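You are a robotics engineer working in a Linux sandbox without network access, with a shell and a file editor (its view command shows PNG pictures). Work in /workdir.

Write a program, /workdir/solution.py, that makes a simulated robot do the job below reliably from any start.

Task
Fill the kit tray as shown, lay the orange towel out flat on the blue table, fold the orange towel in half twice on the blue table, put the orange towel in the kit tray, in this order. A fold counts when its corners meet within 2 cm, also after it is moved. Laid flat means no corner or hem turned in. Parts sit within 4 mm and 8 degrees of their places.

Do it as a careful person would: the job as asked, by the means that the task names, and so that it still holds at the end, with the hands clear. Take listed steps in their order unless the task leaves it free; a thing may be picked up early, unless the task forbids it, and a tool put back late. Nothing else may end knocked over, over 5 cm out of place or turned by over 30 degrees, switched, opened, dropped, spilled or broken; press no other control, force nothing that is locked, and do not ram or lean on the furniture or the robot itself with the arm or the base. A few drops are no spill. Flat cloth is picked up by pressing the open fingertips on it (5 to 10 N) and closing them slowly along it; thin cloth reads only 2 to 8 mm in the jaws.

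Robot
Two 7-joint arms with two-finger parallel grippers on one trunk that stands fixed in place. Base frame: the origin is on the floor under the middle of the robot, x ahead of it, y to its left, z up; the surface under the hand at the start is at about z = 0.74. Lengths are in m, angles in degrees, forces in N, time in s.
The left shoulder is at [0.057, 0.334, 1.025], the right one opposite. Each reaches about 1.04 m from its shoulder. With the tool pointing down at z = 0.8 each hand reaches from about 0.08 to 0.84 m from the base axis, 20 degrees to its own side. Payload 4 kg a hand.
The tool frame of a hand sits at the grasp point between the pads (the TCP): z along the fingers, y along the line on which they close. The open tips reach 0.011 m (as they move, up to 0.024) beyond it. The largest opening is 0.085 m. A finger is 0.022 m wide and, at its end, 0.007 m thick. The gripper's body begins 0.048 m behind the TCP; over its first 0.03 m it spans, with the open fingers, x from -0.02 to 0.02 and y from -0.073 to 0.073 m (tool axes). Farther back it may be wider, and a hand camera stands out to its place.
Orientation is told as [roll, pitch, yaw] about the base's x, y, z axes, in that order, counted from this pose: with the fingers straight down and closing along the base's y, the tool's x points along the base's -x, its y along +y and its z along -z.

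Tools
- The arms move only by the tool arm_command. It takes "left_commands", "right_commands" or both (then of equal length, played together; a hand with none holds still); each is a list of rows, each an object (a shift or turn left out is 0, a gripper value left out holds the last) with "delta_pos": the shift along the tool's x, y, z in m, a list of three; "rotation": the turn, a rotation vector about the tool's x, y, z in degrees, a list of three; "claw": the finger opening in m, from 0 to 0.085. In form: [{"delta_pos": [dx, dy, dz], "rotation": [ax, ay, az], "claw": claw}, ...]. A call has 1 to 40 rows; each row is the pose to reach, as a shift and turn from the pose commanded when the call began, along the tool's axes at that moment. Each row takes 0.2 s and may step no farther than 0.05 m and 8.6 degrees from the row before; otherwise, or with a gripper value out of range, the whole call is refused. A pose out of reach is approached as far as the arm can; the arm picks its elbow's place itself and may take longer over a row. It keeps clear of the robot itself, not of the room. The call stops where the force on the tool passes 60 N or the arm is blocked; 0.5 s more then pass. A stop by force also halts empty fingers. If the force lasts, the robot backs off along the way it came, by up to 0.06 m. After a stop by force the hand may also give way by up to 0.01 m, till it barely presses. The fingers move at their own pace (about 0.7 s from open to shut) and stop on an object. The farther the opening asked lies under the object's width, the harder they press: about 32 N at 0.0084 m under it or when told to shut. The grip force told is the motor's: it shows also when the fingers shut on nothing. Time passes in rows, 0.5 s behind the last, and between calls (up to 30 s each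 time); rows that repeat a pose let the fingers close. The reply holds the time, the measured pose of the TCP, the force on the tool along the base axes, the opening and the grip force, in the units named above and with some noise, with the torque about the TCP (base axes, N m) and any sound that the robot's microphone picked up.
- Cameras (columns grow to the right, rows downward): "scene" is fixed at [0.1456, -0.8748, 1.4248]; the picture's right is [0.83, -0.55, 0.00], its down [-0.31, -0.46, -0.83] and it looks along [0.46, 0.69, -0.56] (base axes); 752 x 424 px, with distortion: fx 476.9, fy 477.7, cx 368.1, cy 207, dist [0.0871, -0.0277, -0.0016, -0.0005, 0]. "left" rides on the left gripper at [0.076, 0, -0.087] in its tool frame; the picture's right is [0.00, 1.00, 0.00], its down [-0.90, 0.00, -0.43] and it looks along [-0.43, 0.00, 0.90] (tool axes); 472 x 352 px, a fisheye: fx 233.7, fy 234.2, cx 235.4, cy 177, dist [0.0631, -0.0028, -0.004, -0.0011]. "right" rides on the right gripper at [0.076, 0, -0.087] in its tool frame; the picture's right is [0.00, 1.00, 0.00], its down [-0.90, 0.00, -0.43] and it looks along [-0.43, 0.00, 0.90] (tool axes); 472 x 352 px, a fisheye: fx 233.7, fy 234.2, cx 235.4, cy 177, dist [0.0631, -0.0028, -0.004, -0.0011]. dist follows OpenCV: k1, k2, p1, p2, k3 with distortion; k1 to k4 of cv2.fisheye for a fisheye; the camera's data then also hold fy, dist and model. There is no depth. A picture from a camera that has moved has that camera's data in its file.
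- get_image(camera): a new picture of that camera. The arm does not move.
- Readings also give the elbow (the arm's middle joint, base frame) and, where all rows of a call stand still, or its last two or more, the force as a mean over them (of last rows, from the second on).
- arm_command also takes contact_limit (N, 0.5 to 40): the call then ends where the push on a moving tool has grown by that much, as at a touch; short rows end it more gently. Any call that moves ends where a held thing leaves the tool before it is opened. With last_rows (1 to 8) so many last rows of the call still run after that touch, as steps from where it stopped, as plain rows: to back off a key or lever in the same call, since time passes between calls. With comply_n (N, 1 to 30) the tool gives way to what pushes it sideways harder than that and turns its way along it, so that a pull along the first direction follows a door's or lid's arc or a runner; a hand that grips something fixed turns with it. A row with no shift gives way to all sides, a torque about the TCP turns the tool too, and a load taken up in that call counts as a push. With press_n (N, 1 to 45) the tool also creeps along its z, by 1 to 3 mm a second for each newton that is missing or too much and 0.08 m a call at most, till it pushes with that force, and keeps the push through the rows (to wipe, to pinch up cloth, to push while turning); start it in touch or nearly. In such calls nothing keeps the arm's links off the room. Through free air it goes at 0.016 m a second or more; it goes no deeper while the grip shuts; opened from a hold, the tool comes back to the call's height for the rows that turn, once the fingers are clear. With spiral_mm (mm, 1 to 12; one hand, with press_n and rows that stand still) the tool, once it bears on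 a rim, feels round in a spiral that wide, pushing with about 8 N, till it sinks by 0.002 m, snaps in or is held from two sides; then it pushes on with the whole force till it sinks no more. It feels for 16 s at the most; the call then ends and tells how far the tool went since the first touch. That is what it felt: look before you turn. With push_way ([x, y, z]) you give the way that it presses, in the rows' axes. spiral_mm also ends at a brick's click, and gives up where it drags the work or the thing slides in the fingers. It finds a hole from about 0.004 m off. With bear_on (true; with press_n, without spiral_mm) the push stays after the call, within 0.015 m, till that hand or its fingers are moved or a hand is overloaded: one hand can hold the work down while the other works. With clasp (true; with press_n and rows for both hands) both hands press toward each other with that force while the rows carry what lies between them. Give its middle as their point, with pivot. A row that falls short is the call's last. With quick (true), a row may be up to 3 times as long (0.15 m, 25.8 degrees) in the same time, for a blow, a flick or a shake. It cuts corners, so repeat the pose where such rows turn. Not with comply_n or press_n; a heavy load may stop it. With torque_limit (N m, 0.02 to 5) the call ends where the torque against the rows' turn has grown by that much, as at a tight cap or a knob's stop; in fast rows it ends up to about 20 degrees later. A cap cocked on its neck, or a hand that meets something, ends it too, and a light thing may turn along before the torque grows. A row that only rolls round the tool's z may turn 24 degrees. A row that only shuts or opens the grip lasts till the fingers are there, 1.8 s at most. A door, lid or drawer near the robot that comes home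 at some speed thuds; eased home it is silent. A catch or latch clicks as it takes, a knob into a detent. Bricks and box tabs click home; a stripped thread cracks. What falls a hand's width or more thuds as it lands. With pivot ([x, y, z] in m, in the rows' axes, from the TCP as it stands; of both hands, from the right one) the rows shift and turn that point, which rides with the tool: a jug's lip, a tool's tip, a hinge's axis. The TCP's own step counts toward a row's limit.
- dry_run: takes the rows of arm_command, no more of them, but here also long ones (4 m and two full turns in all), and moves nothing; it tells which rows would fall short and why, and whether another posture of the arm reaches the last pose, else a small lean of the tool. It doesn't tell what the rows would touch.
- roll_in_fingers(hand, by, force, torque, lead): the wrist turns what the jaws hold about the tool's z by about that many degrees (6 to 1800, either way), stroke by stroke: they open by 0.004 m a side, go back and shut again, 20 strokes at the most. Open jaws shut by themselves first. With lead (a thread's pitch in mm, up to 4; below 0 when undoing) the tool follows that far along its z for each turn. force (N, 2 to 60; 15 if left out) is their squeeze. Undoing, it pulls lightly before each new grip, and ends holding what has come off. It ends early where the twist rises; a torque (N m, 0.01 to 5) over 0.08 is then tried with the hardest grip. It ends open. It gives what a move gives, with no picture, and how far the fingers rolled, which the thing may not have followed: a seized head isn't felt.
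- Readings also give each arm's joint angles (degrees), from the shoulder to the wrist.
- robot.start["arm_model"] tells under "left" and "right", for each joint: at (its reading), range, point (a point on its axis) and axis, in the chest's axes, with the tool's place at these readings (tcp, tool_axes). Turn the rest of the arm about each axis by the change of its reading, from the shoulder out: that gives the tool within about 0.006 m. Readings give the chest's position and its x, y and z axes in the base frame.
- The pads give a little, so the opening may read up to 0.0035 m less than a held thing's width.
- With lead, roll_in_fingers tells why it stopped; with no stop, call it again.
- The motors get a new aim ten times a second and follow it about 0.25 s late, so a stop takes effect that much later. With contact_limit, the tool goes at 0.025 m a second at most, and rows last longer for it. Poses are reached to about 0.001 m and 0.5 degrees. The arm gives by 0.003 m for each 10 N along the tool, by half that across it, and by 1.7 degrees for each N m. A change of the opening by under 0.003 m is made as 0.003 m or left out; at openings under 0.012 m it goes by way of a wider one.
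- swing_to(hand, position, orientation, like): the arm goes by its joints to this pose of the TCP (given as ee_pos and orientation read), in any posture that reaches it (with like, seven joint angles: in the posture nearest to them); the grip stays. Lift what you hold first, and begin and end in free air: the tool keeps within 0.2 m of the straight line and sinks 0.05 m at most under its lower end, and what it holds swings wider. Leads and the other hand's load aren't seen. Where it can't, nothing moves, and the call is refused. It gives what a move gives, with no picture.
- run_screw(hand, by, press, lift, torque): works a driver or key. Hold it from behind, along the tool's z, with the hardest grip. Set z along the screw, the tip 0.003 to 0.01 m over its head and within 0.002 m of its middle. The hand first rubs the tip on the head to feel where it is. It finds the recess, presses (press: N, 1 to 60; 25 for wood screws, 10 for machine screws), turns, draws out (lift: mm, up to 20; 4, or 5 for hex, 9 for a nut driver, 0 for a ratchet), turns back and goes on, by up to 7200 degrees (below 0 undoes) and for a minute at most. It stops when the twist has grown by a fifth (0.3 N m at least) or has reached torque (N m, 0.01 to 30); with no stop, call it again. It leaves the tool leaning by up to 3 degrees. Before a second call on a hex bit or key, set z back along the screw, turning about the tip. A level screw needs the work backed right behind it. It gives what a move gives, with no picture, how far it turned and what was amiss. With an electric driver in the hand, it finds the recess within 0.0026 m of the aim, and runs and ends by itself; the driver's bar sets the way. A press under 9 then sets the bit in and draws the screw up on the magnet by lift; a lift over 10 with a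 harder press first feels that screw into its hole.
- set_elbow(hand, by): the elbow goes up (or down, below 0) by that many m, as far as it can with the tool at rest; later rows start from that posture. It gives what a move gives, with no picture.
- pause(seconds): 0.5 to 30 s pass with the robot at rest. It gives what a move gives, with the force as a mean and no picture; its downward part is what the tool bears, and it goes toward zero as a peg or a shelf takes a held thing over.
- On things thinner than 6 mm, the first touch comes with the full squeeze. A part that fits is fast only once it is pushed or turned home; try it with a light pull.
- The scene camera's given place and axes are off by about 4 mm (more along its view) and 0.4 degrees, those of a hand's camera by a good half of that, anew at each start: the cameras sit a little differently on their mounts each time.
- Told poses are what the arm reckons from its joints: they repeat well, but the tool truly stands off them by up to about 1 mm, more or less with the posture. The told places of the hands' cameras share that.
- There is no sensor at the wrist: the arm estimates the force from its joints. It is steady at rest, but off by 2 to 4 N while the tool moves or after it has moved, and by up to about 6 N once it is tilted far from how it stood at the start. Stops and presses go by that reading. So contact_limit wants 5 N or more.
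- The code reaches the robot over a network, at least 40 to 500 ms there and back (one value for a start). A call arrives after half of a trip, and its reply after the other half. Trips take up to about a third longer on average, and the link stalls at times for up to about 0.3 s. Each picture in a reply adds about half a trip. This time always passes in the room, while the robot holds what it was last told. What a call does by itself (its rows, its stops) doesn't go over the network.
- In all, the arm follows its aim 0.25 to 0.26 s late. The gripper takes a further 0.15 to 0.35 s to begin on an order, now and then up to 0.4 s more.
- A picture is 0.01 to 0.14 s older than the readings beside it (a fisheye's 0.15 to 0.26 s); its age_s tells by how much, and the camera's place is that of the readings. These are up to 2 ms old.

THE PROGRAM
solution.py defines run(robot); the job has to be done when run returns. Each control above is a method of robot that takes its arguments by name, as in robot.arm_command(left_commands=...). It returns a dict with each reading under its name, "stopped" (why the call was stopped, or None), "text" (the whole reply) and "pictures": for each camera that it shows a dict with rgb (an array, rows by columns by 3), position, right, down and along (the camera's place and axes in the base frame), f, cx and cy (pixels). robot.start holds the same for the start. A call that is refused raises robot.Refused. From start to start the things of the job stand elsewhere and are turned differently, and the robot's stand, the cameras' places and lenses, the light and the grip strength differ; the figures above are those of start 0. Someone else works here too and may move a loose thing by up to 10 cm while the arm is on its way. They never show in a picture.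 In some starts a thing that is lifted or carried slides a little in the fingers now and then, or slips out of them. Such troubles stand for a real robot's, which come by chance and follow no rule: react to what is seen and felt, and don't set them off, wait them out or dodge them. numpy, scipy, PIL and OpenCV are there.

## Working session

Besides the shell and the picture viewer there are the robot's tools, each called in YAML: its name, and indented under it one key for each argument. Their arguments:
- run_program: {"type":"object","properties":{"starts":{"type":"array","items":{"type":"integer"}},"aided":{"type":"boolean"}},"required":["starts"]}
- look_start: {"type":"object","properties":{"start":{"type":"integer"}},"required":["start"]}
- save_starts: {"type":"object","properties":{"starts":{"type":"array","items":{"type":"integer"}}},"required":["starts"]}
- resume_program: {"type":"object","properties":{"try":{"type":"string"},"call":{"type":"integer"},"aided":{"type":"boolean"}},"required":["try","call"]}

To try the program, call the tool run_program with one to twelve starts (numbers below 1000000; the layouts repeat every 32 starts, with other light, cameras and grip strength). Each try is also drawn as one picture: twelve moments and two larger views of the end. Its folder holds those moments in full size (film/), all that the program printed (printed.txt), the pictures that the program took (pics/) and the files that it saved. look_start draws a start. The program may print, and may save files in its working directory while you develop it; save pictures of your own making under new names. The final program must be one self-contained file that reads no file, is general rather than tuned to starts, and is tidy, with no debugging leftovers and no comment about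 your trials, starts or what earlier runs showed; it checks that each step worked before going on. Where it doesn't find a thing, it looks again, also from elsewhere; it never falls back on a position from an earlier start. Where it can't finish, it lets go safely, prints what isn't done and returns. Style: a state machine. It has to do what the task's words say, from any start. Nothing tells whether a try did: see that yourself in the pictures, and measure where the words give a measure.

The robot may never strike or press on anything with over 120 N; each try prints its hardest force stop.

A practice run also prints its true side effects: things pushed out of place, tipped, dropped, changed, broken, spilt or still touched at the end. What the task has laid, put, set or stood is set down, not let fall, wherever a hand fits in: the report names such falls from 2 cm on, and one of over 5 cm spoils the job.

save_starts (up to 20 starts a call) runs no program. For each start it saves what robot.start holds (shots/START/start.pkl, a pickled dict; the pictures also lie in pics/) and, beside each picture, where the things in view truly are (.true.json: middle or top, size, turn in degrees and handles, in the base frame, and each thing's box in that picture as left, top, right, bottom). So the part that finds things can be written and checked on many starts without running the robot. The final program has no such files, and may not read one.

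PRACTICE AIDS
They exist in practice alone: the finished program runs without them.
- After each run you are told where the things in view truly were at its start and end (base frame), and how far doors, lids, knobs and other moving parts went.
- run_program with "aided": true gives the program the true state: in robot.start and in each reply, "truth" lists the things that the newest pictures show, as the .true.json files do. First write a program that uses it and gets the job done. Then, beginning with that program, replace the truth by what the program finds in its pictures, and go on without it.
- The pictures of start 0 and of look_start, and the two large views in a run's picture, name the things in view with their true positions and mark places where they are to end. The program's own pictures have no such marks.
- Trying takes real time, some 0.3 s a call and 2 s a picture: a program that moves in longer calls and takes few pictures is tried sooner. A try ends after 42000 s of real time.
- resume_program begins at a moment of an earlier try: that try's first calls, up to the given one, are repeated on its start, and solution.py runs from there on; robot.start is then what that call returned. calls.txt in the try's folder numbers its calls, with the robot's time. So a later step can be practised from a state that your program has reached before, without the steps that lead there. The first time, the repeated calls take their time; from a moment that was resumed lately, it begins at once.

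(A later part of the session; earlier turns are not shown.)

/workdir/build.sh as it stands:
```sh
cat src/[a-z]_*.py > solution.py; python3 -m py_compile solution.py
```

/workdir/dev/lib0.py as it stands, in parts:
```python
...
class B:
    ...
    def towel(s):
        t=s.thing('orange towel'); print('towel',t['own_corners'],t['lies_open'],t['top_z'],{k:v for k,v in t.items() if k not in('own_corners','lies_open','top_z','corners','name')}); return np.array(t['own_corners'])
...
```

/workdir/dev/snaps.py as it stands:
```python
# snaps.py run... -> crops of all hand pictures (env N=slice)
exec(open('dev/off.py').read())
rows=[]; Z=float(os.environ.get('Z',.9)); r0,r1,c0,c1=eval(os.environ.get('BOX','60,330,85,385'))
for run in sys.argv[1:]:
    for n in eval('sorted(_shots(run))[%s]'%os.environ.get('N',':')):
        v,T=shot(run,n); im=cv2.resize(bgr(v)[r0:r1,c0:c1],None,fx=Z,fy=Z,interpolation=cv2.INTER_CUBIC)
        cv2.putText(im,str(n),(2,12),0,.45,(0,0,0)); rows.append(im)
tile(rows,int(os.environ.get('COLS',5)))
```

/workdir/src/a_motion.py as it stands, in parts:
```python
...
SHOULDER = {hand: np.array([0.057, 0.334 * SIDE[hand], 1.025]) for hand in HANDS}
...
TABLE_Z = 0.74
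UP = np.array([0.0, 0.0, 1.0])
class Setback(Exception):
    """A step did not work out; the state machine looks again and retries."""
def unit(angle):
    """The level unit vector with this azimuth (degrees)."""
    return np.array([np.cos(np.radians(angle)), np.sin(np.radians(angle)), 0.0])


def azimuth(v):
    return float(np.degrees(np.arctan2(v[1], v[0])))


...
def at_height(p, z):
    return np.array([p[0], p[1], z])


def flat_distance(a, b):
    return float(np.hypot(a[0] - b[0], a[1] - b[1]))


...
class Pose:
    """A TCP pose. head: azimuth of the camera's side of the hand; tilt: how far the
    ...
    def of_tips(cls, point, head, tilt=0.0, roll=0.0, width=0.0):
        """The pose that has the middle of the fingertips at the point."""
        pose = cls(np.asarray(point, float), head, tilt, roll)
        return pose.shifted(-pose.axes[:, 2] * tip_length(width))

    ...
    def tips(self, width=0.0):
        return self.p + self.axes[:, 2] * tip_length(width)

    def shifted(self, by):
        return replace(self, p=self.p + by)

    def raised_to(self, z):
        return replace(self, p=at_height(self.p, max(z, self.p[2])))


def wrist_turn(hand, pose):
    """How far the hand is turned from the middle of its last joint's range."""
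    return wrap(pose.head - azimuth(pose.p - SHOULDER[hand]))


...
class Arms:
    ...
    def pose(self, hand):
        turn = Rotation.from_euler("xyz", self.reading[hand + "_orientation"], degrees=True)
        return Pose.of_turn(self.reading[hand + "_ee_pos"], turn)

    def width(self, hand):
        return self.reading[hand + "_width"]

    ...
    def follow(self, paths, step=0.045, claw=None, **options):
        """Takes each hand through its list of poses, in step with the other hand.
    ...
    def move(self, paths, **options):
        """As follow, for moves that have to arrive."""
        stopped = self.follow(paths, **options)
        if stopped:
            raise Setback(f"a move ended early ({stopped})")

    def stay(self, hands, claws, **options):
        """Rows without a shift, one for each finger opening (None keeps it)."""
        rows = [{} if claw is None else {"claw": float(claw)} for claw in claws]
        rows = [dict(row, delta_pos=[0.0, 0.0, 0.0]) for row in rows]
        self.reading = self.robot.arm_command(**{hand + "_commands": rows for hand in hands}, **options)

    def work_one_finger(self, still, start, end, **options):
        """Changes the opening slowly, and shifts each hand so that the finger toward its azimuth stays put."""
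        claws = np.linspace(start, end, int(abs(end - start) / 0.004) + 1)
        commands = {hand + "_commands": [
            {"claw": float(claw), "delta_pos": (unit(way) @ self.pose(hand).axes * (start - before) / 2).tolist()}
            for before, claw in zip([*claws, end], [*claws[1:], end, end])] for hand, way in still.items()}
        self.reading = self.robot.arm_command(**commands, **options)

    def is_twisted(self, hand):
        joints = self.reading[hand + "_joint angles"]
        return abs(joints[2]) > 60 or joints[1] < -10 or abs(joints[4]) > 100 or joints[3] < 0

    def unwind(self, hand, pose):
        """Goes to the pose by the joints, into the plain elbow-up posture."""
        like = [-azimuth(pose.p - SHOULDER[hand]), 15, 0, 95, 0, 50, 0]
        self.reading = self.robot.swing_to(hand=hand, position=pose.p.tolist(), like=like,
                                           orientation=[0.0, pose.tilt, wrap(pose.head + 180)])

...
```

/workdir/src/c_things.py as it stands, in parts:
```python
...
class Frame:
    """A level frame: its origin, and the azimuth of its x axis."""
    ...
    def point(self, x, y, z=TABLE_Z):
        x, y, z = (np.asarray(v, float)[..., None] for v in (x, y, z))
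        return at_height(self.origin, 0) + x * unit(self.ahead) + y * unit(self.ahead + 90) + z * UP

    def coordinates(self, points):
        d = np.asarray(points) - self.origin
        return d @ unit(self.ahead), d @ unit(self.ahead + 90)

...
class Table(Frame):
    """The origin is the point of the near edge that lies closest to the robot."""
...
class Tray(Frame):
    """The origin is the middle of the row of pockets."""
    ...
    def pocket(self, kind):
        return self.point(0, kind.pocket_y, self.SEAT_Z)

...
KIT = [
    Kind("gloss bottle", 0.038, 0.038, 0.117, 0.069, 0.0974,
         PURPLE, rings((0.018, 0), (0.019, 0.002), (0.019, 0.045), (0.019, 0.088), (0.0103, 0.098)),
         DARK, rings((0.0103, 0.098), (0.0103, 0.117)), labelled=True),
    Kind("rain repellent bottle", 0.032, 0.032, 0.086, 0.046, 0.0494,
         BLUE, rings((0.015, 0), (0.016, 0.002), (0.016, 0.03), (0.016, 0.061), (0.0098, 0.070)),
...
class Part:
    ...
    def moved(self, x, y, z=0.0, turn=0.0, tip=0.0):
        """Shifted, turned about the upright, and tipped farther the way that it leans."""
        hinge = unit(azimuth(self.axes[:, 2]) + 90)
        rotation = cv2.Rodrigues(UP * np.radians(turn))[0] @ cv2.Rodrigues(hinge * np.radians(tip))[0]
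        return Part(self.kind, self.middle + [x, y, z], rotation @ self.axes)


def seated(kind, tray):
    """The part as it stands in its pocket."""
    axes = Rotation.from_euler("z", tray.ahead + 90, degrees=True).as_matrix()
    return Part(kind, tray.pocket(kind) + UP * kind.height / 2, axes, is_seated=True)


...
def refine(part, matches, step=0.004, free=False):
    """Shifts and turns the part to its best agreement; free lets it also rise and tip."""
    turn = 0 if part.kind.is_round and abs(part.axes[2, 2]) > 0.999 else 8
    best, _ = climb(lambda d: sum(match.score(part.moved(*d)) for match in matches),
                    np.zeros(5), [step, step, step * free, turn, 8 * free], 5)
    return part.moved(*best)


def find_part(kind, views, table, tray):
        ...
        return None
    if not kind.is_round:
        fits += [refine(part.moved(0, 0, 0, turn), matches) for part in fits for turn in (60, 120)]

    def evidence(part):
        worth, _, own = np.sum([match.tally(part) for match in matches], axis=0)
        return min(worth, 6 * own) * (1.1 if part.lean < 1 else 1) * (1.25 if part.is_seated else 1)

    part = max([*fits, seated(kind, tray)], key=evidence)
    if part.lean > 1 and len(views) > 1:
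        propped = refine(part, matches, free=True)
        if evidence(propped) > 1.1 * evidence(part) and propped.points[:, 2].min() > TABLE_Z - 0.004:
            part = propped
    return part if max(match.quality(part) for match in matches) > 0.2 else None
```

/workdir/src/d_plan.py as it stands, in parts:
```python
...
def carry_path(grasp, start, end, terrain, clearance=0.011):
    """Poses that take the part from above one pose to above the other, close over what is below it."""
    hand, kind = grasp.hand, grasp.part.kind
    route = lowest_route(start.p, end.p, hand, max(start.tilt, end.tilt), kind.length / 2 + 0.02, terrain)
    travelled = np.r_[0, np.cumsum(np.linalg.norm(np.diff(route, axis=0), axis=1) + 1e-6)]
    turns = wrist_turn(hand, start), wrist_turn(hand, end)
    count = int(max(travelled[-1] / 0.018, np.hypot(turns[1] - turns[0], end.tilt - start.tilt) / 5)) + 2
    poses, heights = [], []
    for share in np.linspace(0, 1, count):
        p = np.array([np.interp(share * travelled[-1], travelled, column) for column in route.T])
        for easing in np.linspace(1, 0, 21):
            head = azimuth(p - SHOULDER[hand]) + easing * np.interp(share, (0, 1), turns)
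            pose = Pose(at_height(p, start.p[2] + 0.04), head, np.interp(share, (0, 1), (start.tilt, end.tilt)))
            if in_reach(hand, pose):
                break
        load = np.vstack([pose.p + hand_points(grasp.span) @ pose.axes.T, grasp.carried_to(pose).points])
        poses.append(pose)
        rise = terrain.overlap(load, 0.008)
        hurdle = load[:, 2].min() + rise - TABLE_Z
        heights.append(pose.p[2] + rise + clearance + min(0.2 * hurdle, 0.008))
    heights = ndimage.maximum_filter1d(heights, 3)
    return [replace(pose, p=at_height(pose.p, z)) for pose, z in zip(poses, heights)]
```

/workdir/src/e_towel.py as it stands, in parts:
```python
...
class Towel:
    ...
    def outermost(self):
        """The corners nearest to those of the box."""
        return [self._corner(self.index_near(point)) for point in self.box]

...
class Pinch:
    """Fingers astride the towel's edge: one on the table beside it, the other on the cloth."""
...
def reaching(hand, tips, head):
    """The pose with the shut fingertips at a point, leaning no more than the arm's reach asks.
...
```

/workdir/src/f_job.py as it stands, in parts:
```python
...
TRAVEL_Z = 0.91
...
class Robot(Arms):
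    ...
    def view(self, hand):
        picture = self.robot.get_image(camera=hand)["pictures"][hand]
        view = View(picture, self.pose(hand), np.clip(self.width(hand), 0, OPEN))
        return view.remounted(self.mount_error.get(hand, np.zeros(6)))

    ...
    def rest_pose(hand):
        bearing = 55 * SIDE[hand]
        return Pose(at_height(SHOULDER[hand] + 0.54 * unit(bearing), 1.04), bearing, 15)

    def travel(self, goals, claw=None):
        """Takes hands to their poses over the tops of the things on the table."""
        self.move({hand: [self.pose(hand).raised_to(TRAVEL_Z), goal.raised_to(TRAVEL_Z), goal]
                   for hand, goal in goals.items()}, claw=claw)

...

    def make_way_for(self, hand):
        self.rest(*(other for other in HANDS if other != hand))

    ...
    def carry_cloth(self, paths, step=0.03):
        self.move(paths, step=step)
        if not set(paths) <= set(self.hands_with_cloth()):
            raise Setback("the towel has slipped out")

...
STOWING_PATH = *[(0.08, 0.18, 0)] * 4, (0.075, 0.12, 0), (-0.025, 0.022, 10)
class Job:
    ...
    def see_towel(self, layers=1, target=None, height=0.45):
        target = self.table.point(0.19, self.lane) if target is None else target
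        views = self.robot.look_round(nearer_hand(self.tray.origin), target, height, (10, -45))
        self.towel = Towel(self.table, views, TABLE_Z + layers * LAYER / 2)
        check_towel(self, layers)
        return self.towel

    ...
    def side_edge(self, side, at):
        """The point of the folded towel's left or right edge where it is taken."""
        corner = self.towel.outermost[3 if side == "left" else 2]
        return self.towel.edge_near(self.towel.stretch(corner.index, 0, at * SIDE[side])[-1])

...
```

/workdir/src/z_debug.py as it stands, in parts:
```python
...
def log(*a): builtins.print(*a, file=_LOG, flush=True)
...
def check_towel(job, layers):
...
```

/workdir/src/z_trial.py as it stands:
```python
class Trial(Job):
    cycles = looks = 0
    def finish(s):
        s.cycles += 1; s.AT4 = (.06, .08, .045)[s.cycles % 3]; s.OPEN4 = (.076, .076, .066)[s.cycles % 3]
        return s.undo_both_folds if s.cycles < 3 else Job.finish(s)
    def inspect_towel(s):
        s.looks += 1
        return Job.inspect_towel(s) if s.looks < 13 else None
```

View /workdir/view/a.png

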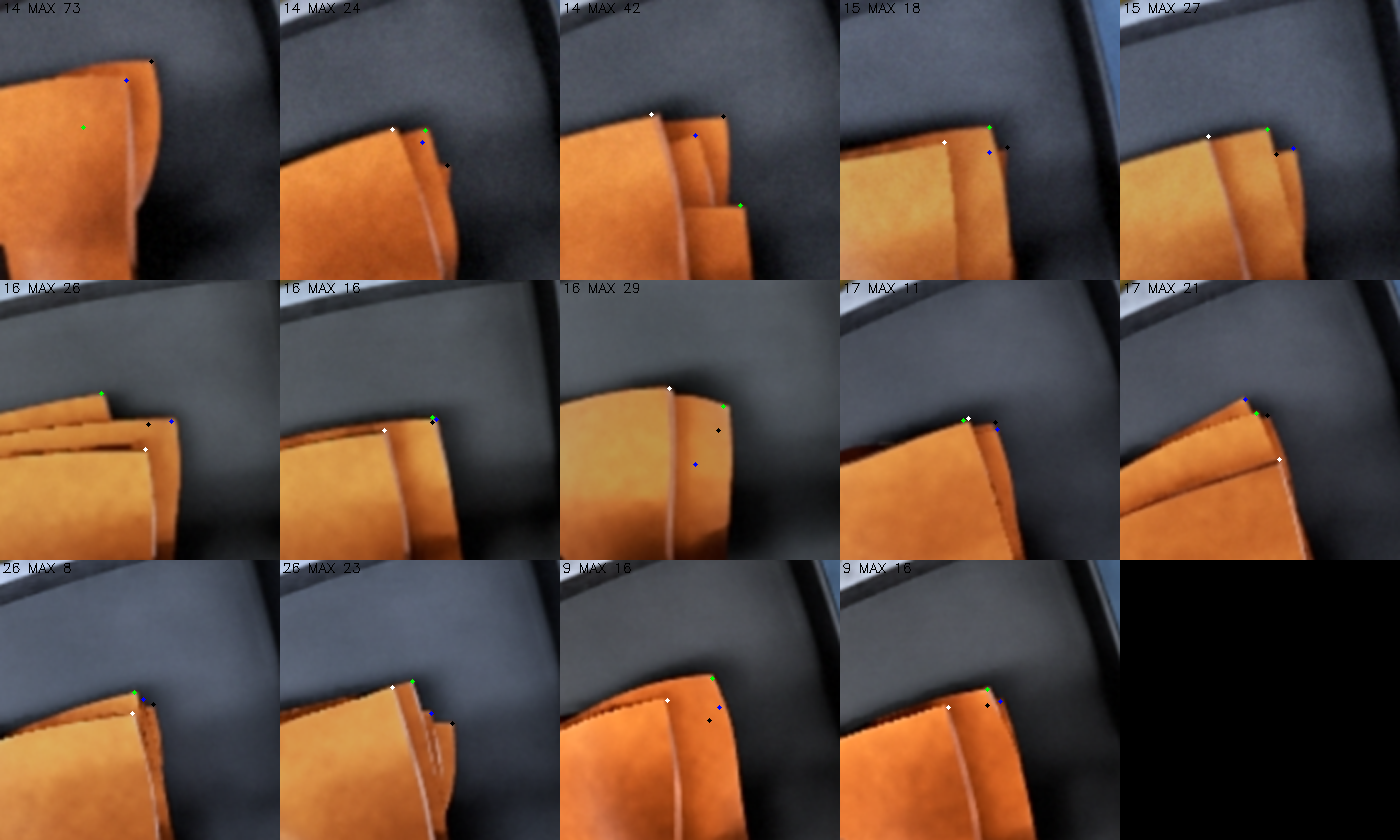

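```bash
cd /workdir && python3 - <<'E'
import re
p='src/c_things.py'; s=open(p).read()
s=s.replace("return Part(self.kind, self.middle + [x, y, z], rotation @ self.axes)","return replace(self, middle=self.middle + [x, y, z], axes=rotation @ self.axes)")
s=s.replace("""    part = max([*fits, seated(kind, tray)], key=evidence)
""","""    in_pocket = refine(seated(kind, tray), matches, step=0.002)
    if flat_distance(in_pocket.middle, tray.pocket(kind)) < 0.012:
        fits.append(in_pocket)
    part = max(fits, key=evidence)
""")
open(p,'w').write(s)
p='src/f_job.py'; s=open(p).read()
old=s[s.index("    def travel(self, goals"):s.index("    def make_way_for")]
new='''    def route(self, hand, goal):
        """A way over the tops of the things on the table that keeps the wrist away from the shoulder."""
        start, end = self.pose(hand).raised_to(TRAVEL_Z), goal.raised_to(TRAVEL_Z)
        outward = (start.p + end.p) / 2 - SHOULDER[hand]
        stretch = min(0.54, *(flat_distance(pose.p, SHOULDER[hand]) for pose in (start, end)))
        if np.hypot(*outward[:2]) > stretch - 0.04:
            return [start, end, goal]
        bearing, turn = azimuth(outward), (wrist_turn(hand, start) + wrist_turn(hand, end)) / 2
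        halfway = SHOULDER[hand] + at_height(stretch * unit(bearing), outward[2])
        return [start, Pose(halfway, bearing + turn, (start.tilt + end.tilt) / 2), end, goal]

    def travel(self, goals, claw=None):
        self.move({hand: self.route(hand, goal) for hand, goal in goals.items()}, claw=claw)
        if any(self.is_bent_back(hand) for hand in goals):
            raise Setback("an elbow has swung behind its shoulder")

    def rest(self, *hands):
        """Parks hands out to their own sides, in the plain posture."""
        routes = {hand: self.route(hand, self.rest_pose(hand)) for hand in hands
                  if flat_distance(self.pose(hand).p, self.rest_pose(hand).p) > 0.02}
        stopped = routes and self.follow(routes)
        for hand in hands:
            if stopped or self.is_twisted(hand):
                self.unwind(hand, self.rest_pose(hand))

'''
s=s.replace(old,new)
open(p,'w').write(s)
p='src/a_motion.py'; s=open(p).read()
old=s[s.index("    def is_twisted"):s.index("    def unwind")]
new='''    def is_bent_back(self, hand):
        return self.reading[hand + "_joint angles"][1] < -10

    def is_twisted(self, hand):
        joints = self.reading[hand + "_joint angles"]
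        return self.is_bent_back(hand) or abs(joints[2]) > 40 or joints[3] < 0 or abs(joints[4]) > 100

'''
s=s.replace(old,new)
open(p,'w').write(s)
E
grep -n "carry_path(grasp, grasp.pose" src/f_job.py
for d in runs/036_start{26,16,9,14,15,17}; do echo $d; awk '/^STATE stow_towel/{f=1; print "  call", last} /^ +#[0-9]+/{last=$1} f&&/^GRIP/{printf "%s ", $0; f=0} /^TOWEL5/{print $0}' $d/log.txt | paste - - | cut -c1-140; done
# how often is q2 < -10 in good runs?
grep -h " q \[" runs/036_*/log.txt runs/027_*/log.txt | sed 's/.* q \[\([^]]*\)\].*/\1/' | awk -F, '{n++; if($2<-10)a++; if($2<5)b++; if($3>60||$3<-60)c++} END{print n,a,b,c}'
```

```text
292:        path = carry_path(grasp, grasp.pose, place, self.terrain(without=self.wanted))
runs/036_start26
  call #389	GRIP [0.0139] TOWEL5 area 0.24 size 179 181 (6 -2) (3 -4) (1 -7) MAX 8 z [27 17 12  7]
  call #558	GRIP [0.0145] TOWEL5 area 0.25 size 175 183 (0 -6) (-12 -9) (-18 -15) MAX 23 z [24 18 11  7]
runs/036_start16
  call #346	GRIP [0.0108] TOWEL5 area 0.25 size 183 183 (7 -9) (19 14) (7 -1) MAX 26 z [28  8 12  7]
  call #441	GRIP [0.014] TOWEL5 area 0.26 size 182 181 (1 -15) (0 -16) (-1 -14) MAX 16 z [29 21 13  7]
  call #554	GRIP [0.0108] TOWEL5 area 0.24 size 185 184 (-7 -16) (-17 -14) (-29 -5) MAX 29 z [34 18  7  7]
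runs/036_start9
  call #318	GRIP [0.0124] TOWEL5 area 0.25 size 183 181 (2 -14) (-8 -13) (-13 -9) MAX 16 z [32 18 13  7]
  call #454	GRIP [0.0131] TOWEL5 area 0.26 size 185 181 (1 -13) (-5 -15) (-5 -10) MAX 16 z [27 23 12  7]
runs/036_start14
  call #338	GRIP [0.0117] TOWEL5 area 0.28 size 190 213 (-68 -16) (-14 17) (5 -9) MAX 73 z [14 40 15  7]
  call #473	GRIP [0.0165] TOWEL5 area 0.25 size 176 184 (-4 -10) (-8 -8) (-19 -14) MAX 24 z [23 14 10  7]
  call #611	GRIP [0.0187] TOWEL5 area 0.27 size 188 197 (-36 -21) (-10 -11) (-6 -22) MAX 42 z [27 18 13  7]
runs/036_start15
  call #329	GRIP [0.0133] TOWEL5 area 0.25 size 180 179 (3 -13) (-5 -12) (-4 -18) MAX 18 z [34 16 13  7]
  call #549	GRIP [0.0152] TOWEL5 area 0.25 size 182 178 (-3 -18) (-11 -25) (-12 -19) MAX 27 z [25 13 12  7]
runs/036_start17
  call #337	GRIP [0.0152] TOWEL5 area 0.25 size 185 189 (-0 2) (-6 -8) (-4 -7) MAX 11 z [24 18 13  7]
  call #455	GRIP [0.0143] TOWEL5 area 0.25 size 178 181 (15 3) (21 5) (13 -0) MAX 21 z [29 16  9  7]
7491 47 47 541
```

```bash
cd /workdir && python3 - <<'E'
p='src/d_plan.py'; s=open(p).read()
s=s.replace("""        heights.append(pose.p[2] + rise + clearance + min(0.2 * hurdle, 0.008))""","""        heights.append(pose.p[2] + rise + clearance + min(hurdle, 0.04) * (0.2 if grasp.part.lean < 15 else 0.7))""")
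open(p,'w').write(s)
E
cp src/z_trial.py dev/trial_cycles.py
cat > dev/trial_packet.py <<'E'
class Base(Job):
    def get_bearings(s):
        r = s.robot.robot; r.get_image(camera='scene'); T = r.truth
        c = T['blue table_top']['top']; t = T['kit tray_top']; a = t['yaw'] + 90
        s.table = Table(np.array([c[0] - .364, 0, 0]), 0, c[1] - .6, c[1] + .6); s.tray = Tray(np.array(t['top']) + .157 * unit(a), a)
        s.filled = list(KIT)
        c = np.array(T['orange towel']['own_corners']); z = np.argsort(-c[:, 2]); s.order = [z[1], z[2], z[3], z[0]]
        s.see_towel(4, np.array(T['orange towel']['centre']), 0.28)
        return s.stow_towel
    def recover(s): return None
    def finish(s): return None
    def snap(s, tag, hands=['right']):
        s.robot.stay(hands, [None])
        for h in hands: s.robot.view(h)
        s.robot.robot.get_image(camera='scene'); tips = s.robot.pose(hands[0]).tips()
        log('SNAP', tag, *[np.int32((p - tips) * 1e3) for p in s.c[[3, 0, 1, 2]]], 'h %.0f w %.1f' % (1e3 * (tips[2] - .74), 1e3 * s.robot.width(hands[0])))
    @property
    def c(s): return np.array(s.robot.robot.truth['orange towel']['own_corners'])[s.order]
E
cp dev/trial_packet.py src/z_trial.py; cat >> src/z_trial.py <<'E'
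class Trial(Base):
    def stow_towel(self):
        robot, hand, tray, box = self.robot, "right", self.tray, self.towel.box
        leftward = azimuth(box[0] - box[1])
        pinch = Pinch(hand, self.side_edge("right", self.AT4), leftward, leftward - 90, self.OPEN4, 0.006, 12)
        robot.travel({hand: pinch.pose.shifted(0.025 * UP)}, claw=pinch.opening); self.snap('above')
        robot.pinch([pinch], press=8); self.snap('pinched')
        x = (Tray.NEAR_END - Tray.INSERT_HALF_DEPTH) / 2 + (pinch.edge - box.mean(0)) @ unit(leftward - 90)
        robot.carry_cloth({hand: [reaching(hand, robot.pose(hand).tips() + 0.02 * unit(leftward) + 0.045 * UP, pinch.head)]}, step=.018); self.snap('low')
        path = [reaching(hand, robot.pose(hand).tips() + 0.06 * unit(leftward) + 0.135 * UP, pinch.head)]
        path += [Pose.of_tips(tray.point(x, y, TABLE_Z + height), tray.ahead, 0, roll) for y, height, roll in STOWING_PATH]
        robot.carry_cloth({hand: path[:1]}, step=0.018); self.snap('up')
        robot.carry_cloth({hand: path[1:-1]}, step=0.018); self.snap('over')
        robot.carry_cloth({hand: path[-1:]}, step=0.018); self.snap('landed')
        robot.stay([hand], [None] * 3, press_n=8); self.snap('pressed')
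        robot.work_one_finger({hand: tray.ahead + 90}, 0.012, 0.07, press_n=8); self.snap('opened')
        robot.move({hand: [robot.pose(hand).shifted(0.08 * UP)]}, step=0.02); self.snap('gone')
        return self.check_stowed
E
sh build.sh
```

```text
(no output)
```

resume_program:
  try: "036_start9"
  call: 316
  aided: true

```text
start 9: the program ran to its end; ended at 721 s after 57 calls; force stops 0; side effects: none; picture: runs/037_start9/film.png
truly, at the start (base frame, m): gloss bottle middle [0.555, 0.437, 0.798], turned -23.0 degrees; rain repellent bottle middle [0.452, 0.219, 0.783], turned -95.0 degrees; scent vial middle [0.448, 0.324, 0.773], turned 136.0 degrees; wax pot middle [0.416, 0.029, 0.764], turned 95.0 degrees; applicator block middle [0.647, 0.226, 0.766], turned -175.0 degrees; orange towel middle [0.628, 0.052, 0.76], its own corners [[0.67, 0.138, 0.744], [0.726, 0.0, 0.744], [0.638, -0.09, 0.758], [0.52, 0.183, 0.743]], 35% lying open; blue table top [0.744, -0.11, 0.74], turned -90.0 degrees; kit tray top [0.545, -0.445, 0.744], turned -90.0 degrees
truly, at the end (base frame, m): gloss bottle middle [0.702, -0.347, 0.806], turned -118.0 degrees; rain repellent bottle middle [0.702, -0.397, 0.791], turned 115.0 degrees; scent vial middle [0.703, -0.437, 0.781], turned 167.0 degrees; wax pot middle [0.702, -0.489, 0.772], turned -9.0 degrees; applicator block middle [0.703, -0.544, 0.774], turned 90.0 degrees; orange towel middle [0.551, -0.437, 0.758], its own corners [[0.622, -0.516, 0.775], [0.62, -0.521, 0.747], [0.612, -0.528, 0.763], [0.616, -0.534, 0.77]], 25% lying open; blue table top [0.744, -0.11, 0.74], turned -90.0 degrees; kit tray top [0.545, -0.445, 0.744], turned -90.0 degrees; kit tray middle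 [0.58, -0.445, 0.756], turned -90.0 degrees; leaflet middle [0.944, -0.473, 0.873], turned -106.0 degrees; folded t-shirt middle [0.615, 0.878, 0.769], turned -89.0 degrees; folded t-shirt middle [0.611, 0.868, 0.749], turned -91.0 degrees
```

```bash
cd /workdir; grep -E "^SNAP|^TOWEL|GRIP" runs/037_start9/log.txt; rm -f view/a.png; N=2:11 Z=1.1 BOX=40,330,110,360 python3 dev/snaps.py 037_start9
```

```text
TOWEL4 area 0.25 size 185 176 (2 -12) (1 -9) (5 -6) MAX 12 z [20 13  8  3]
SNAP above [ 57 -17  -4] [ 59 -29 -11] [ 58 -26 -16] [ 62 -23 -21] h 25 w 76.3
GRIP [0.0121]
SNAP pinched [49  3 55] [ 23 -29  37] [ 32 -24  17] [ 26 -35   5] h 12 w 12.1
SNAP low [49 17 52] [ 23 -21  41] [ 33 -20  20] [ 31 -35   8] h 51 w 10.8
SNAP up [50 17 52] [ 23 -20  42] [ 34 -19  21] [ 29 -33  15] h 186 w 10.8
SNAP over [49 16 52] [ 22 -21  42] [ 33 -20  21] [ 27 -34  15] h 121 w 10.8
SNAP landed [53  1 51] [ 22 -28  38] [ 30 -24  17] [ 30 -36   1] h 24 w 11.2
SNAP pressed [53  1 51] [ 22 -28  39] [ 30 -24  18] [ 30 -37   2] h 23 w 11.2
SNAP opened [ 53 -20  32] [ 48 -37  26] [ 42 -32  20] [ 50 -25   4] h 2 w 70.7
SNAP gone [ 54 -21 -42] [ 48 -39 -47] [ 44 -33 -54] [ 52 -26 -70] h 77 w 70.0
TOWEL5 area 0.25 size 191 178 (-5 -18) (-9 -13) (-2 -5) MAX 19 z [35 30 23  7]
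```

View /workdir/view/a.png

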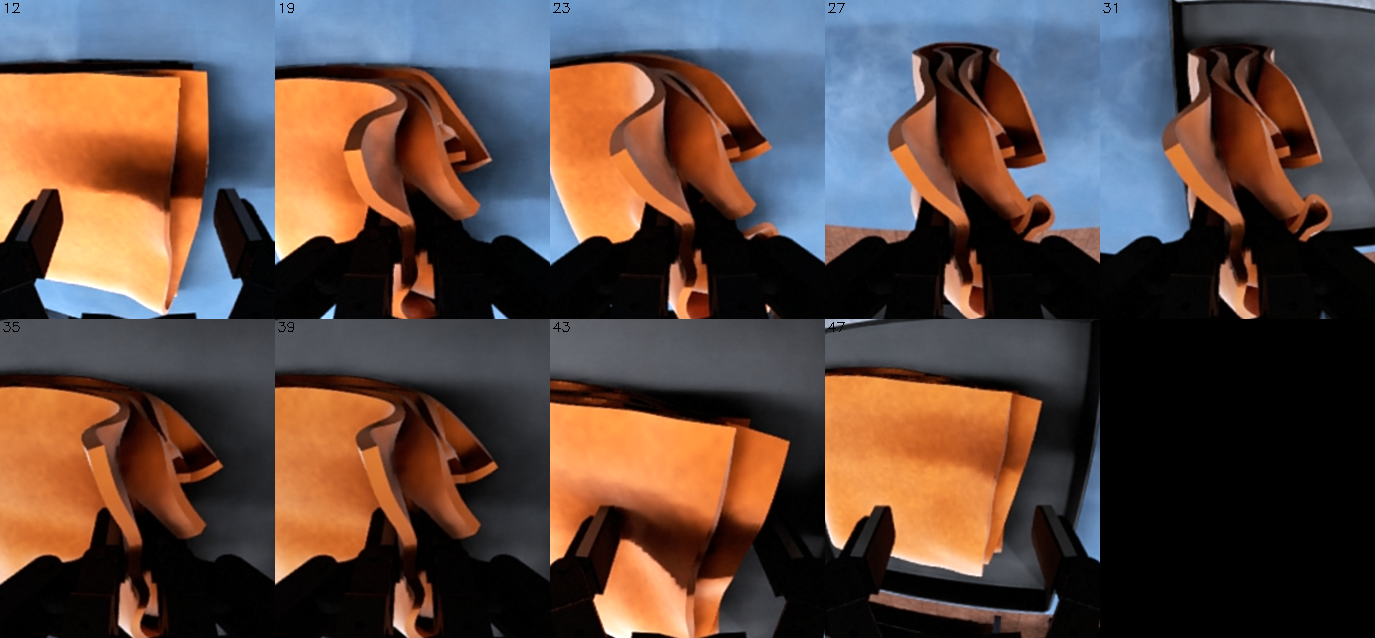

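```bash
cd /workdir && cat > dev/stow_var.py <<'E'
class Trial(Base):
    def stow_towel(self):
        robot, hand, tray, box = self.robot, "right", self.tray, self.towel.box
        leftward = azimuth(box[0] - box[1]); packet = Frame(box.mean(0), leftward - 90)
        turn = 45 if AT is None else 0
        edge = self.towel.outermost[2].point if AT is None else self.side_edge("right", AT)
        pinch = Pinch(hand, edge, leftward + turn, leftward + turn - 90, OPENING, GAP, SLOPE)
        robot.travel({hand: pinch.pose.shifted(0.025 * UP)}, claw=pinch.opening); self.snap('above')
        robot.pinch([pinch], press=PRESS); self.snap('pinched')
        x, y = packet.coordinates(robot.pose(hand).tips())
        goal = tray.point(-0.17 + x, y + 0.005); inward = unit(tray.ahead + 90 + turn); hang = 0.21 if turn else 0.14
        path = [reaching(hand, robot.pose(hand).tips() + 0.6 * hang * unit(pinch.inward) + (hang + 0.05) * UP, pinch.head)]
        path += [Pose.of_tips(goal + back * inward + height * UP, tray.ahead + turn, 0, roll)
                 for back, height, roll in [(hang - .025, hang + .06, 0)] * 4 + [(hang - .03, hang - .01, 0), (0, .022, SLOPE)]]
        robot.carry_cloth({hand: path[:-1]}, step=0.018); self.snap('over')
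        robot.carry_cloth({hand: path[-1:]}, step=0.018); self.snap('landed')
        robot.stay([hand], [None] * 3, press_n=8)
        robot.work_one_finger({hand: tray.ahead + 90 + turn}, 0.012, OPENING + .01, press_n=8)
        robot.move({hand: [robot.pose(hand).shifted(0.08 * UP)]}, step=0.02); self.snap('gone')
        check_towel(self, 5)
E
cat > dev/var.sh <<'E'
# var.sh base trial "constants"
(cat dev/$1; echo "$3"; cat dev/$2) > src/z_trial.py; sh build.sh
E
sed -i "s/s.robot.robot.get_image(camera='scene'); tips/tips/" dev/trial_packet.py
sh dev/var.sh trial_packet.py stow_var.py "AT,OPENING,GAP,SLOPE,PRESS=None,.058,.004,14,8"
```

```text
(no output)
```

resume_program:
  try: "036_start9"
  call: 316
  aided: true

```text
start 9: the program ran to its end; ended at 709 s after 30 calls; force stops 0; side effects: none; picture: runs/038_start9/film.png
truly, at the start (base frame, m): gloss bottle middle [0.555, 0.437, 0.798], turned -23.0 degrees; rain repellent bottle middle [0.452, 0.219, 0.783], turned -95.0 degrees; scent vial middle [0.448, 0.324, 0.773], turned 136.0 degrees; wax pot middle [0.416, 0.029, 0.764], turned 95.0 degrees; applicator block middle [0.647, 0.226, 0.766], turned -175.0 degrees; orange towel middle [0.628, 0.052, 0.76], its own corners [[0.67, 0.138, 0.744], [0.726, 0.0, 0.744], [0.638, -0.09, 0.758], [0.52, 0.183, 0.743]], 35% lying open; blue table top [0.744, -0.11, 0.74], turned -90.0 degrees; kit tray top [0.545, -0.445, 0.744], turned -90.0 degrees
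truly, at the end (base frame, m): gloss bottle middle [0.702, -0.347, 0.806], turned -118.0 degrees; rain repellent bottle middle [0.702, -0.397, 0.791], turned 115.0 degrees; scent vial middle [0.703, -0.437, 0.781], turned 167.0 degrees; wax pot middle [0.702, -0.489, 0.772], turned -9.0 degrees; applicator block middle [0.703, -0.544, 0.774], turned 90.0 degrees; orange towel middle [0.525, -0.436, 0.756], its own corners [[0.606, -0.505, 0.773], [0.592, -0.505, 0.753], [0.605, -0.516, 0.756], [0.605, -0.517, 0.761]], 26% lying open; blue table top [0.744, -0.11, 0.74], turned -90.0 degrees; kit tray top [0.545, -0.445, 0.744], turned -90.0 degrees; kit tray middle [0.58, -0.445, 0.756], turned -90.0 degrees; leaflet middle [0.944, -0.473, 0.873], turned -106.0 degrees; folded t-shirt middle [0.615, 0.878, 0.769], turned -89.0 degrees; folded t-shirt middle [0.611, 0.868, 0.749], turned -91.0 degrees
```

```bash
cd /workdir; sh dev/var.sh trial_packet.py stow_var.py "AT,OPENING,GAP,SLOPE,PRESS=.075,.048,.004,17,8"
```

```text
(no output)
```

resume_program:
  try: "036_start9"
  call: 316
  aided: true

```text
start 9: the program ran to its end; ended at 700 s after 29 calls; force stops 0; side effects: none; picture: runs/039_start9/film.png
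truly, at the start (base frame, m): gloss bottle middle [0.555, 0.437, 0.798], turned -23.0 degrees; rain repellent bottle middle [0.452, 0.219, 0.783], turned -95.0 degrees; scent vial middle [0.448, 0.324, 0.773], turned 136.0 degrees; wax pot middle [0.416, 0.029, 0.764], turned 95.0 degrees; applicator block middle [0.647, 0.226, 0.766], turned -175.0 degrees; orange towel middle [0.628, 0.052, 0.76], its own corners [[0.67, 0.138, 0.744], [0.726, 0.0, 0.744], [0.638, -0.09, 0.758], [0.52, 0.183, 0.743]], 35% lying open; blue table top [0.744, -0.11, 0.74], turned -90.0 degrees; kit tray top [0.545, -0.445, 0.744], turned -90.0 degrees
truly, at the end (base frame, m): gloss bottle middle [0.702, -0.347, 0.806], turned -118.0 degrees; rain repellent bottle middle [0.702, -0.397, 0.791], turned 115.0 degrees; scent vial middle [0.703, -0.437, 0.781], turned 167.0 degrees; wax pot middle [0.702, -0.489, 0.772], turned -9.0 degrees; applicator block middle [0.703, -0.544, 0.774], turned 90.0 degrees; orange towel middle [0.531, -0.437, 0.758], its own corners [[0.618, -0.496, 0.763], [0.606, -0.515, 0.747], [0.602, -0.522, 0.751], [0.619, -0.507, 0.751]], 25% lying open; blue table top [0.744, -0.11, 0.74], turned -90.0 degrees; kit tray top [0.545, -0.445, 0.744], turned -90.0 degrees; kit tray middle [0.58, -0.445, 0.756], turned -90.0 degrees; folded t-shirt middle [0.615, 0.878, 0.769], turned -89.0 degrees; folded t-shirt middle [0.611, 0.868, 0.749], turned -91.0 degrees; leaflet middle [0.944, -0.473, 0.873], turned -106.0 degrees
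```

```bash
cd /workdir; grep -hE "^SNAP|^TOWEL5|GRIP|SETBACK" runs/03[89]_start9/log.txt; rm -f view/a.png; N=2:7 Z=1.1 BOX=40,330,110,360 python3 dev/snaps.py 038_start9 039_start9
```

```text
SNAP above [14 -5 -8] [ 16 -17 -15] [ 15 -14 -20] [ 19 -11 -25] h 29 w 58.3
GRIP [0.0092]
SNAP pinched [ 4 -2 28] [ 5 -3 10] [ 4 -2  4] [7 1 0] h 10 w 9.2
SNAP over [ 0  3 28] [ 2  0 11] [2 0 5] [5 3 1] h 201 w 7.9
SNAP landed [ 5 -1 28] [ 4 -2 11] [ 4 -1  5] [6 2 0] h 22 w 7.9
SNAP gone [ 11   0 -43] [ 10 -11 -55] [ 10 -10 -60] [ -2   0 -63] h 77 w 68.8
TOWEL5 area 0.25 size 184 176 (-1 -12) (-1 -11) (-14 0) MAX 18 z [33 21 16 13]
SNAP above [ 73  -4 -11] [ 75 -16 -18] [ 74 -13 -23] [ 78 -10 -28] h 31 w 48.4
GRIP [0.0079]
SNAP pinched [69 -3 26] [ 71 -19   9] [ 65 -22   7] [ 71 -16  -5] h 13 w 7.9
SNAP over [73 14 12] [ 64 -30   8] [ 57 -34   9] [ 62 -37  -1] h 125 w 7.2
SNAP landed [72 -7 15] [ 68 -23  -3] [ 57 -37  -1] [ 63 -30 -15] h 24 w 7.2
SNAP gone [ 74   6 -58] [ 75  -4 -70] [ 58 -19 -70] [ 62 -12 -74] h 82 w 57.6
TOWEL5 area 0.25 size 184 176 (1 -11) (-16 -26) (-12 -19) MAX 31 z [23 11 11  7]
```

View /workdir/view/a.png

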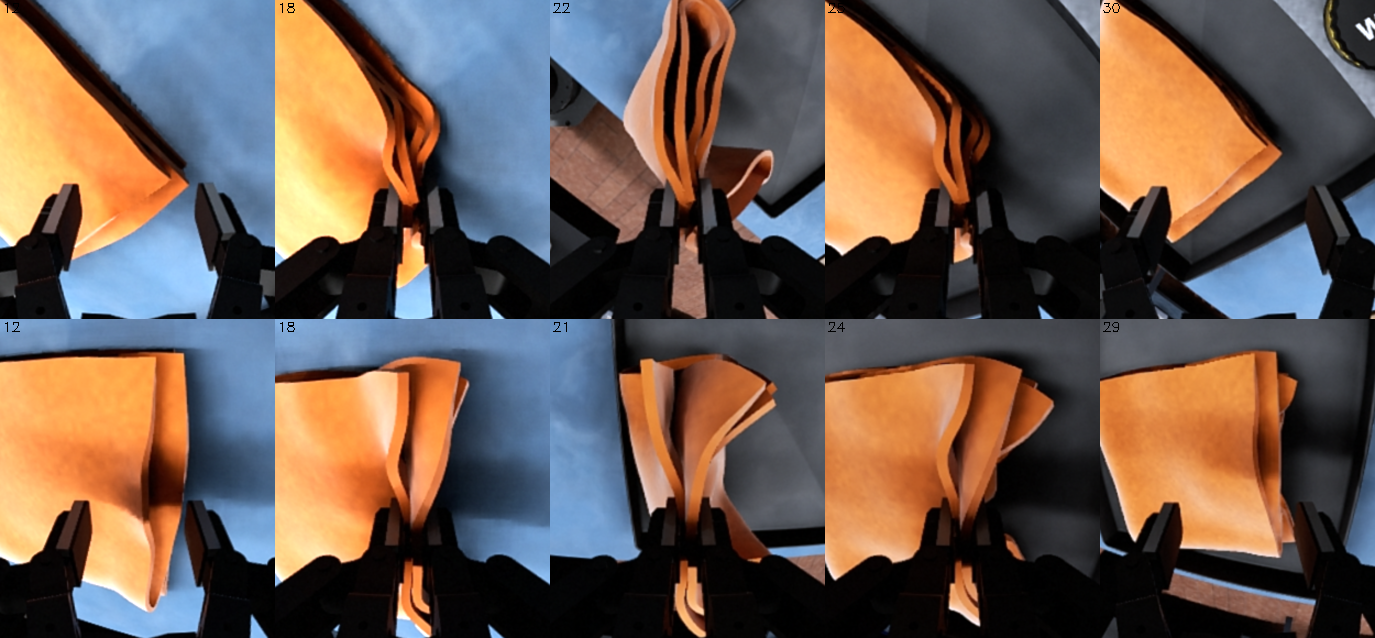

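```bash
cd /workdir
cat > dev/pinch_var.py <<'E'
class Trial(Base):
    def stow_towel(self):
      for OPENING, GAP, SLOPE, PRESS in VARS:
        robot, hand, tray, box = self.robot, "right", self.tray, self.towel.box
        leftward = azimuth(box[0] - box[1])
        pinch = Pinch(hand, self.towel.outermost[2].point, leftward + 45, leftward - 45, OPENING, GAP, SLOPE)
        robot.pinch([pinch], press=PRESS); self.snap('pinched')
        here = robot.pose(hand)
        robot.carry_cloth({hand: [here.shifted(.05 * UP + .01 * unit(pinch.inward)), here.shifted(.006 * UP)]}, step=0.018)
        robot.stay([hand], [None] * 3, press_n=8)
        robot.work_one_finger({hand: pinch.inward}, 0.012, OPENING, press_n=8)
        robot.move({hand: [robot.pose(hand).shifted(0.06 * UP)]}, step=0.02); self.snap('gone')
        self.see_towel(4, box.mean(0), 0.28)
E
sh dev/var.sh trial_packet.py pinch_var.py "VARS=[(.08,.004,11,9)]*3"
```

```text
(no output)
```

resume_program:
  try: "036_start9"
  call: 316
  aided: true

```text
start 9: the program ran to its end; ended at 753 s after 63 calls; force stops 0; side effects: none; picture: runs/040_start9/film.png
truly, at the start (base frame, m): gloss bottle middle [0.555, 0.437, 0.798], turned -23.0 degrees; rain repellent bottle middle [0.452, 0.219, 0.783], turned -95.0 degrees; scent vial middle [0.448, 0.324, 0.773], turned 136.0 degrees; wax pot middle [0.416, 0.029, 0.764], turned 95.0 degrees; applicator block middle [0.647, 0.226, 0.766], turned -175.0 degrees; orange towel middle [0.628, 0.052, 0.76], its own corners [[0.67, 0.138, 0.744], [0.726, 0.0, 0.744], [0.638, -0.09, 0.758], [0.52, 0.183, 0.743]], 35% lying open; blue table top [0.744, -0.11, 0.74], turned -90.0 degrees; kit tray top [0.545, -0.445, 0.744],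 turned -90.0 degrees
truly, at the end (base frame, m): gloss bottle middle [0.702, -0.347, 0.806], turned -118.0 degrees; rain repellent bottle middle [0.702, -0.397, 0.791], turned 115.0 degrees; scent vial middle [0.703, -0.437, 0.781], turned 167.0 degrees; wax pot middle [0.702, -0.489, 0.772], turned -9.0 degrees; applicator block middle [0.703, -0.544, 0.774], turned 90.0 degrees; orange towel middle [0.545, -0.075, 0.752], its own corners [[0.626, -0.141, 0.757], [0.603, -0.147, 0.743], [0.619, -0.154, 0.743], [0.625, -0.156, 0.746]], 26% lying open; blue table top [0.744, -0.11, 0.74], turned -90.0 degrees; kit tray top [0.545, -0.445, 0.744], turned -90.0 degrees; folded t-shirt middle [0.615, 0.878, 0.769], turned -89.0 degrees; folded t-shirt middle [0.611, 0.868, 0.749], turned -91.0 degrees; kit tray middle [0.58, -0.445, 0.756], turned -90.0 degrees
```

```bash
cd /workdir; grep -hE "^SNAP|^TOWEL|SETBACK" runs/040_start9/log.txt; rm -f view/a.png; N=2:12 Z=.9 BOX=40,330,110,360 COLS=6 python3 dev/snaps.py 040_start9
```

```text
TOWEL4 area 0.25 size 185 176 (2 -12) (1 -9) (5 -6) MAX 12 z [20 13  8  3]
SNAP pinched [12 -2 47] [ 4 -4 10] [ 4 -2  4] [ 5  0 -1] h 9 w 11.5
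SNAP gone [ 28 -12 -29] [ 27 -26 -40] [ 26 -25 -46] [ 16 -15 -46] h 50 w 80.5
TOWEL4 area 0.25 size 186 177 (-1 -14) (-2 -13) (-12 -3) MAX 16 z [20  9  3  3]
SNAP pinched [14  0 34] [ 5 -3  5] [ 5 -1  0] [4 0 0] h 9 w 12.4
SNAP gone [ 30 -12 -30] [ 29 -27 -42] [ 25 -26 -46] [ 19 -14 -46] h 50 w 79.9
TOWEL4 area 0.25 size 185 178 (-1 -15) (-5 -14) (-11 -2) MAX 16 z [19  7  3  3]
SNAP pinched [15  1 29] [ 5 -3  4] [ 2 -4  0] [ 3 -2  0] h 9 w 12.8
SNAP gone [ 29 -13 -31] [ 28 -28 -42] [ 22 -26 -45] [  6 -19 -45] h 48 w 80.8
TOWEL4 area 0.25 size 185 177 (-1 -15) (-7 -13) (-23 -6) MAX 24 z [17  6  3  3]
```

View /workdir/view/a.png

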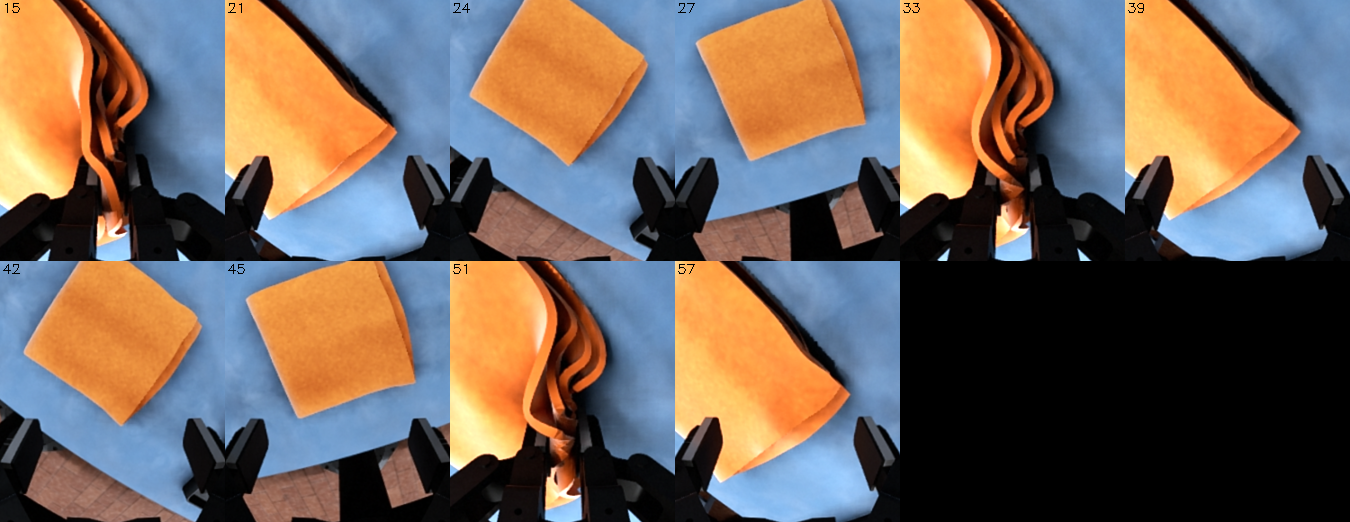

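```bash
cd /workdir && for d in runs/036_start{26,16,9,14,15,17}; do echo $d; awk '/^FLAT/{fl=$0} /^TOWEL1/{t=$3} /^STATE fold_once/{f=1; printf "%s ", t} f&&/^(GRIP|GLANCE)/{printf "%s ", $0} f&&/^TOWEL2/{print $0; f=0}' $d/log.txt | sed 's/GLANCE //g; s/TOWEL2 area//; s/GRIP//' | cut -c1-170; done
```

```text
runs/036_start26
0.97  [0.0033, 0.0026] l (9 -10) true(2 -2) r (17 -9) true(-2 4)  0.50 size 360 174 L (5 -14) R (-8 -6) top 18
0.98  [0.0033, 0.005] l (11 -19) true(2 1) r (11 -19) true(-0 3)  0.50 size 365 173 L (3 -18) R (-6 -6) top 19
runs/036_start16
0.97  [0.0036, 0.0041] l (-0 -11) true(3 1) r (5 -6) true(-0 3)  0.50 size 360 178 L (10 -15) R (1 -3) top 20
0.96  [0.0032, 0.0052] l (8 -21) true(1 1) r (7 -17) true(-3 4)  0.50 size 365 174 L (1 -15) R (0 -7) top 21
0.97  [0.0041, 0.0028] l (13 -12) true(2 4) r (18 -8) true(-2 3)  0.50 size 364 175 L (2 -19) R (-7 -8) top 23
runs/036_start9
0.98  [0.004, 0.0029] l (17 -6) true(-3 -4) r (16 -5) true(-2 3)  0.51 size 362 177 L (1 -17) R (-3 -3) top 23
0.99  [0.0049, 0.0029] l (9 -1) true(-4 -4) r (15 0) true(-5 3)  0.51 size 362 179 L (6 -14) R (-0 -6) top 21
runs/036_start14
0.98  [0.004, 0.0044] l (47 -58) true(-11 -1) r (20 -54) true(-0 5)  0.57 size 364 206 L (-60 18) R (-26 39) top 22
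0.99  [0.0044, 0.0044] l (9 -11) true(-0 3) r (15 -7) true(-1 3)  0.50 size 362 176 L (2 -15) R (-5 -4) top 17
0.98  [0.004, 0.0044] l (31 -38) true(-0 3) r (20 -31) true(-0 1)  0.52 size 359 187 L (-28 -4) R (-7 15) top 20
runs/036_start15
0.98  [0.0044, 0.0036] l (9 -9) true(2 -0) r (14 -8) true(-1 1)  0.50 size 361 176 L (3 -20) R (-8 -3) top 23
0.97  [0.0044, 0.0032] l (6 -11) true(2 1) r (11 -10) true(0 1)  0.49 size 361 174 L (2 -14) R (-4 -5) top 16
runs/036_start17
0.99  [0.004, 0.004] l (25 -8) true(1 -5) r (33 -9) true(-2 0)  0.50 size 359 178 L (-2 -23) R (-8 3) top 20
0.96  [0.0053, 0.004] l (7 4) true(1 -4) r (25 2) true(-1 4)  0.50 size 359 180 L (15 -20) R (-0 -3) top 21
```

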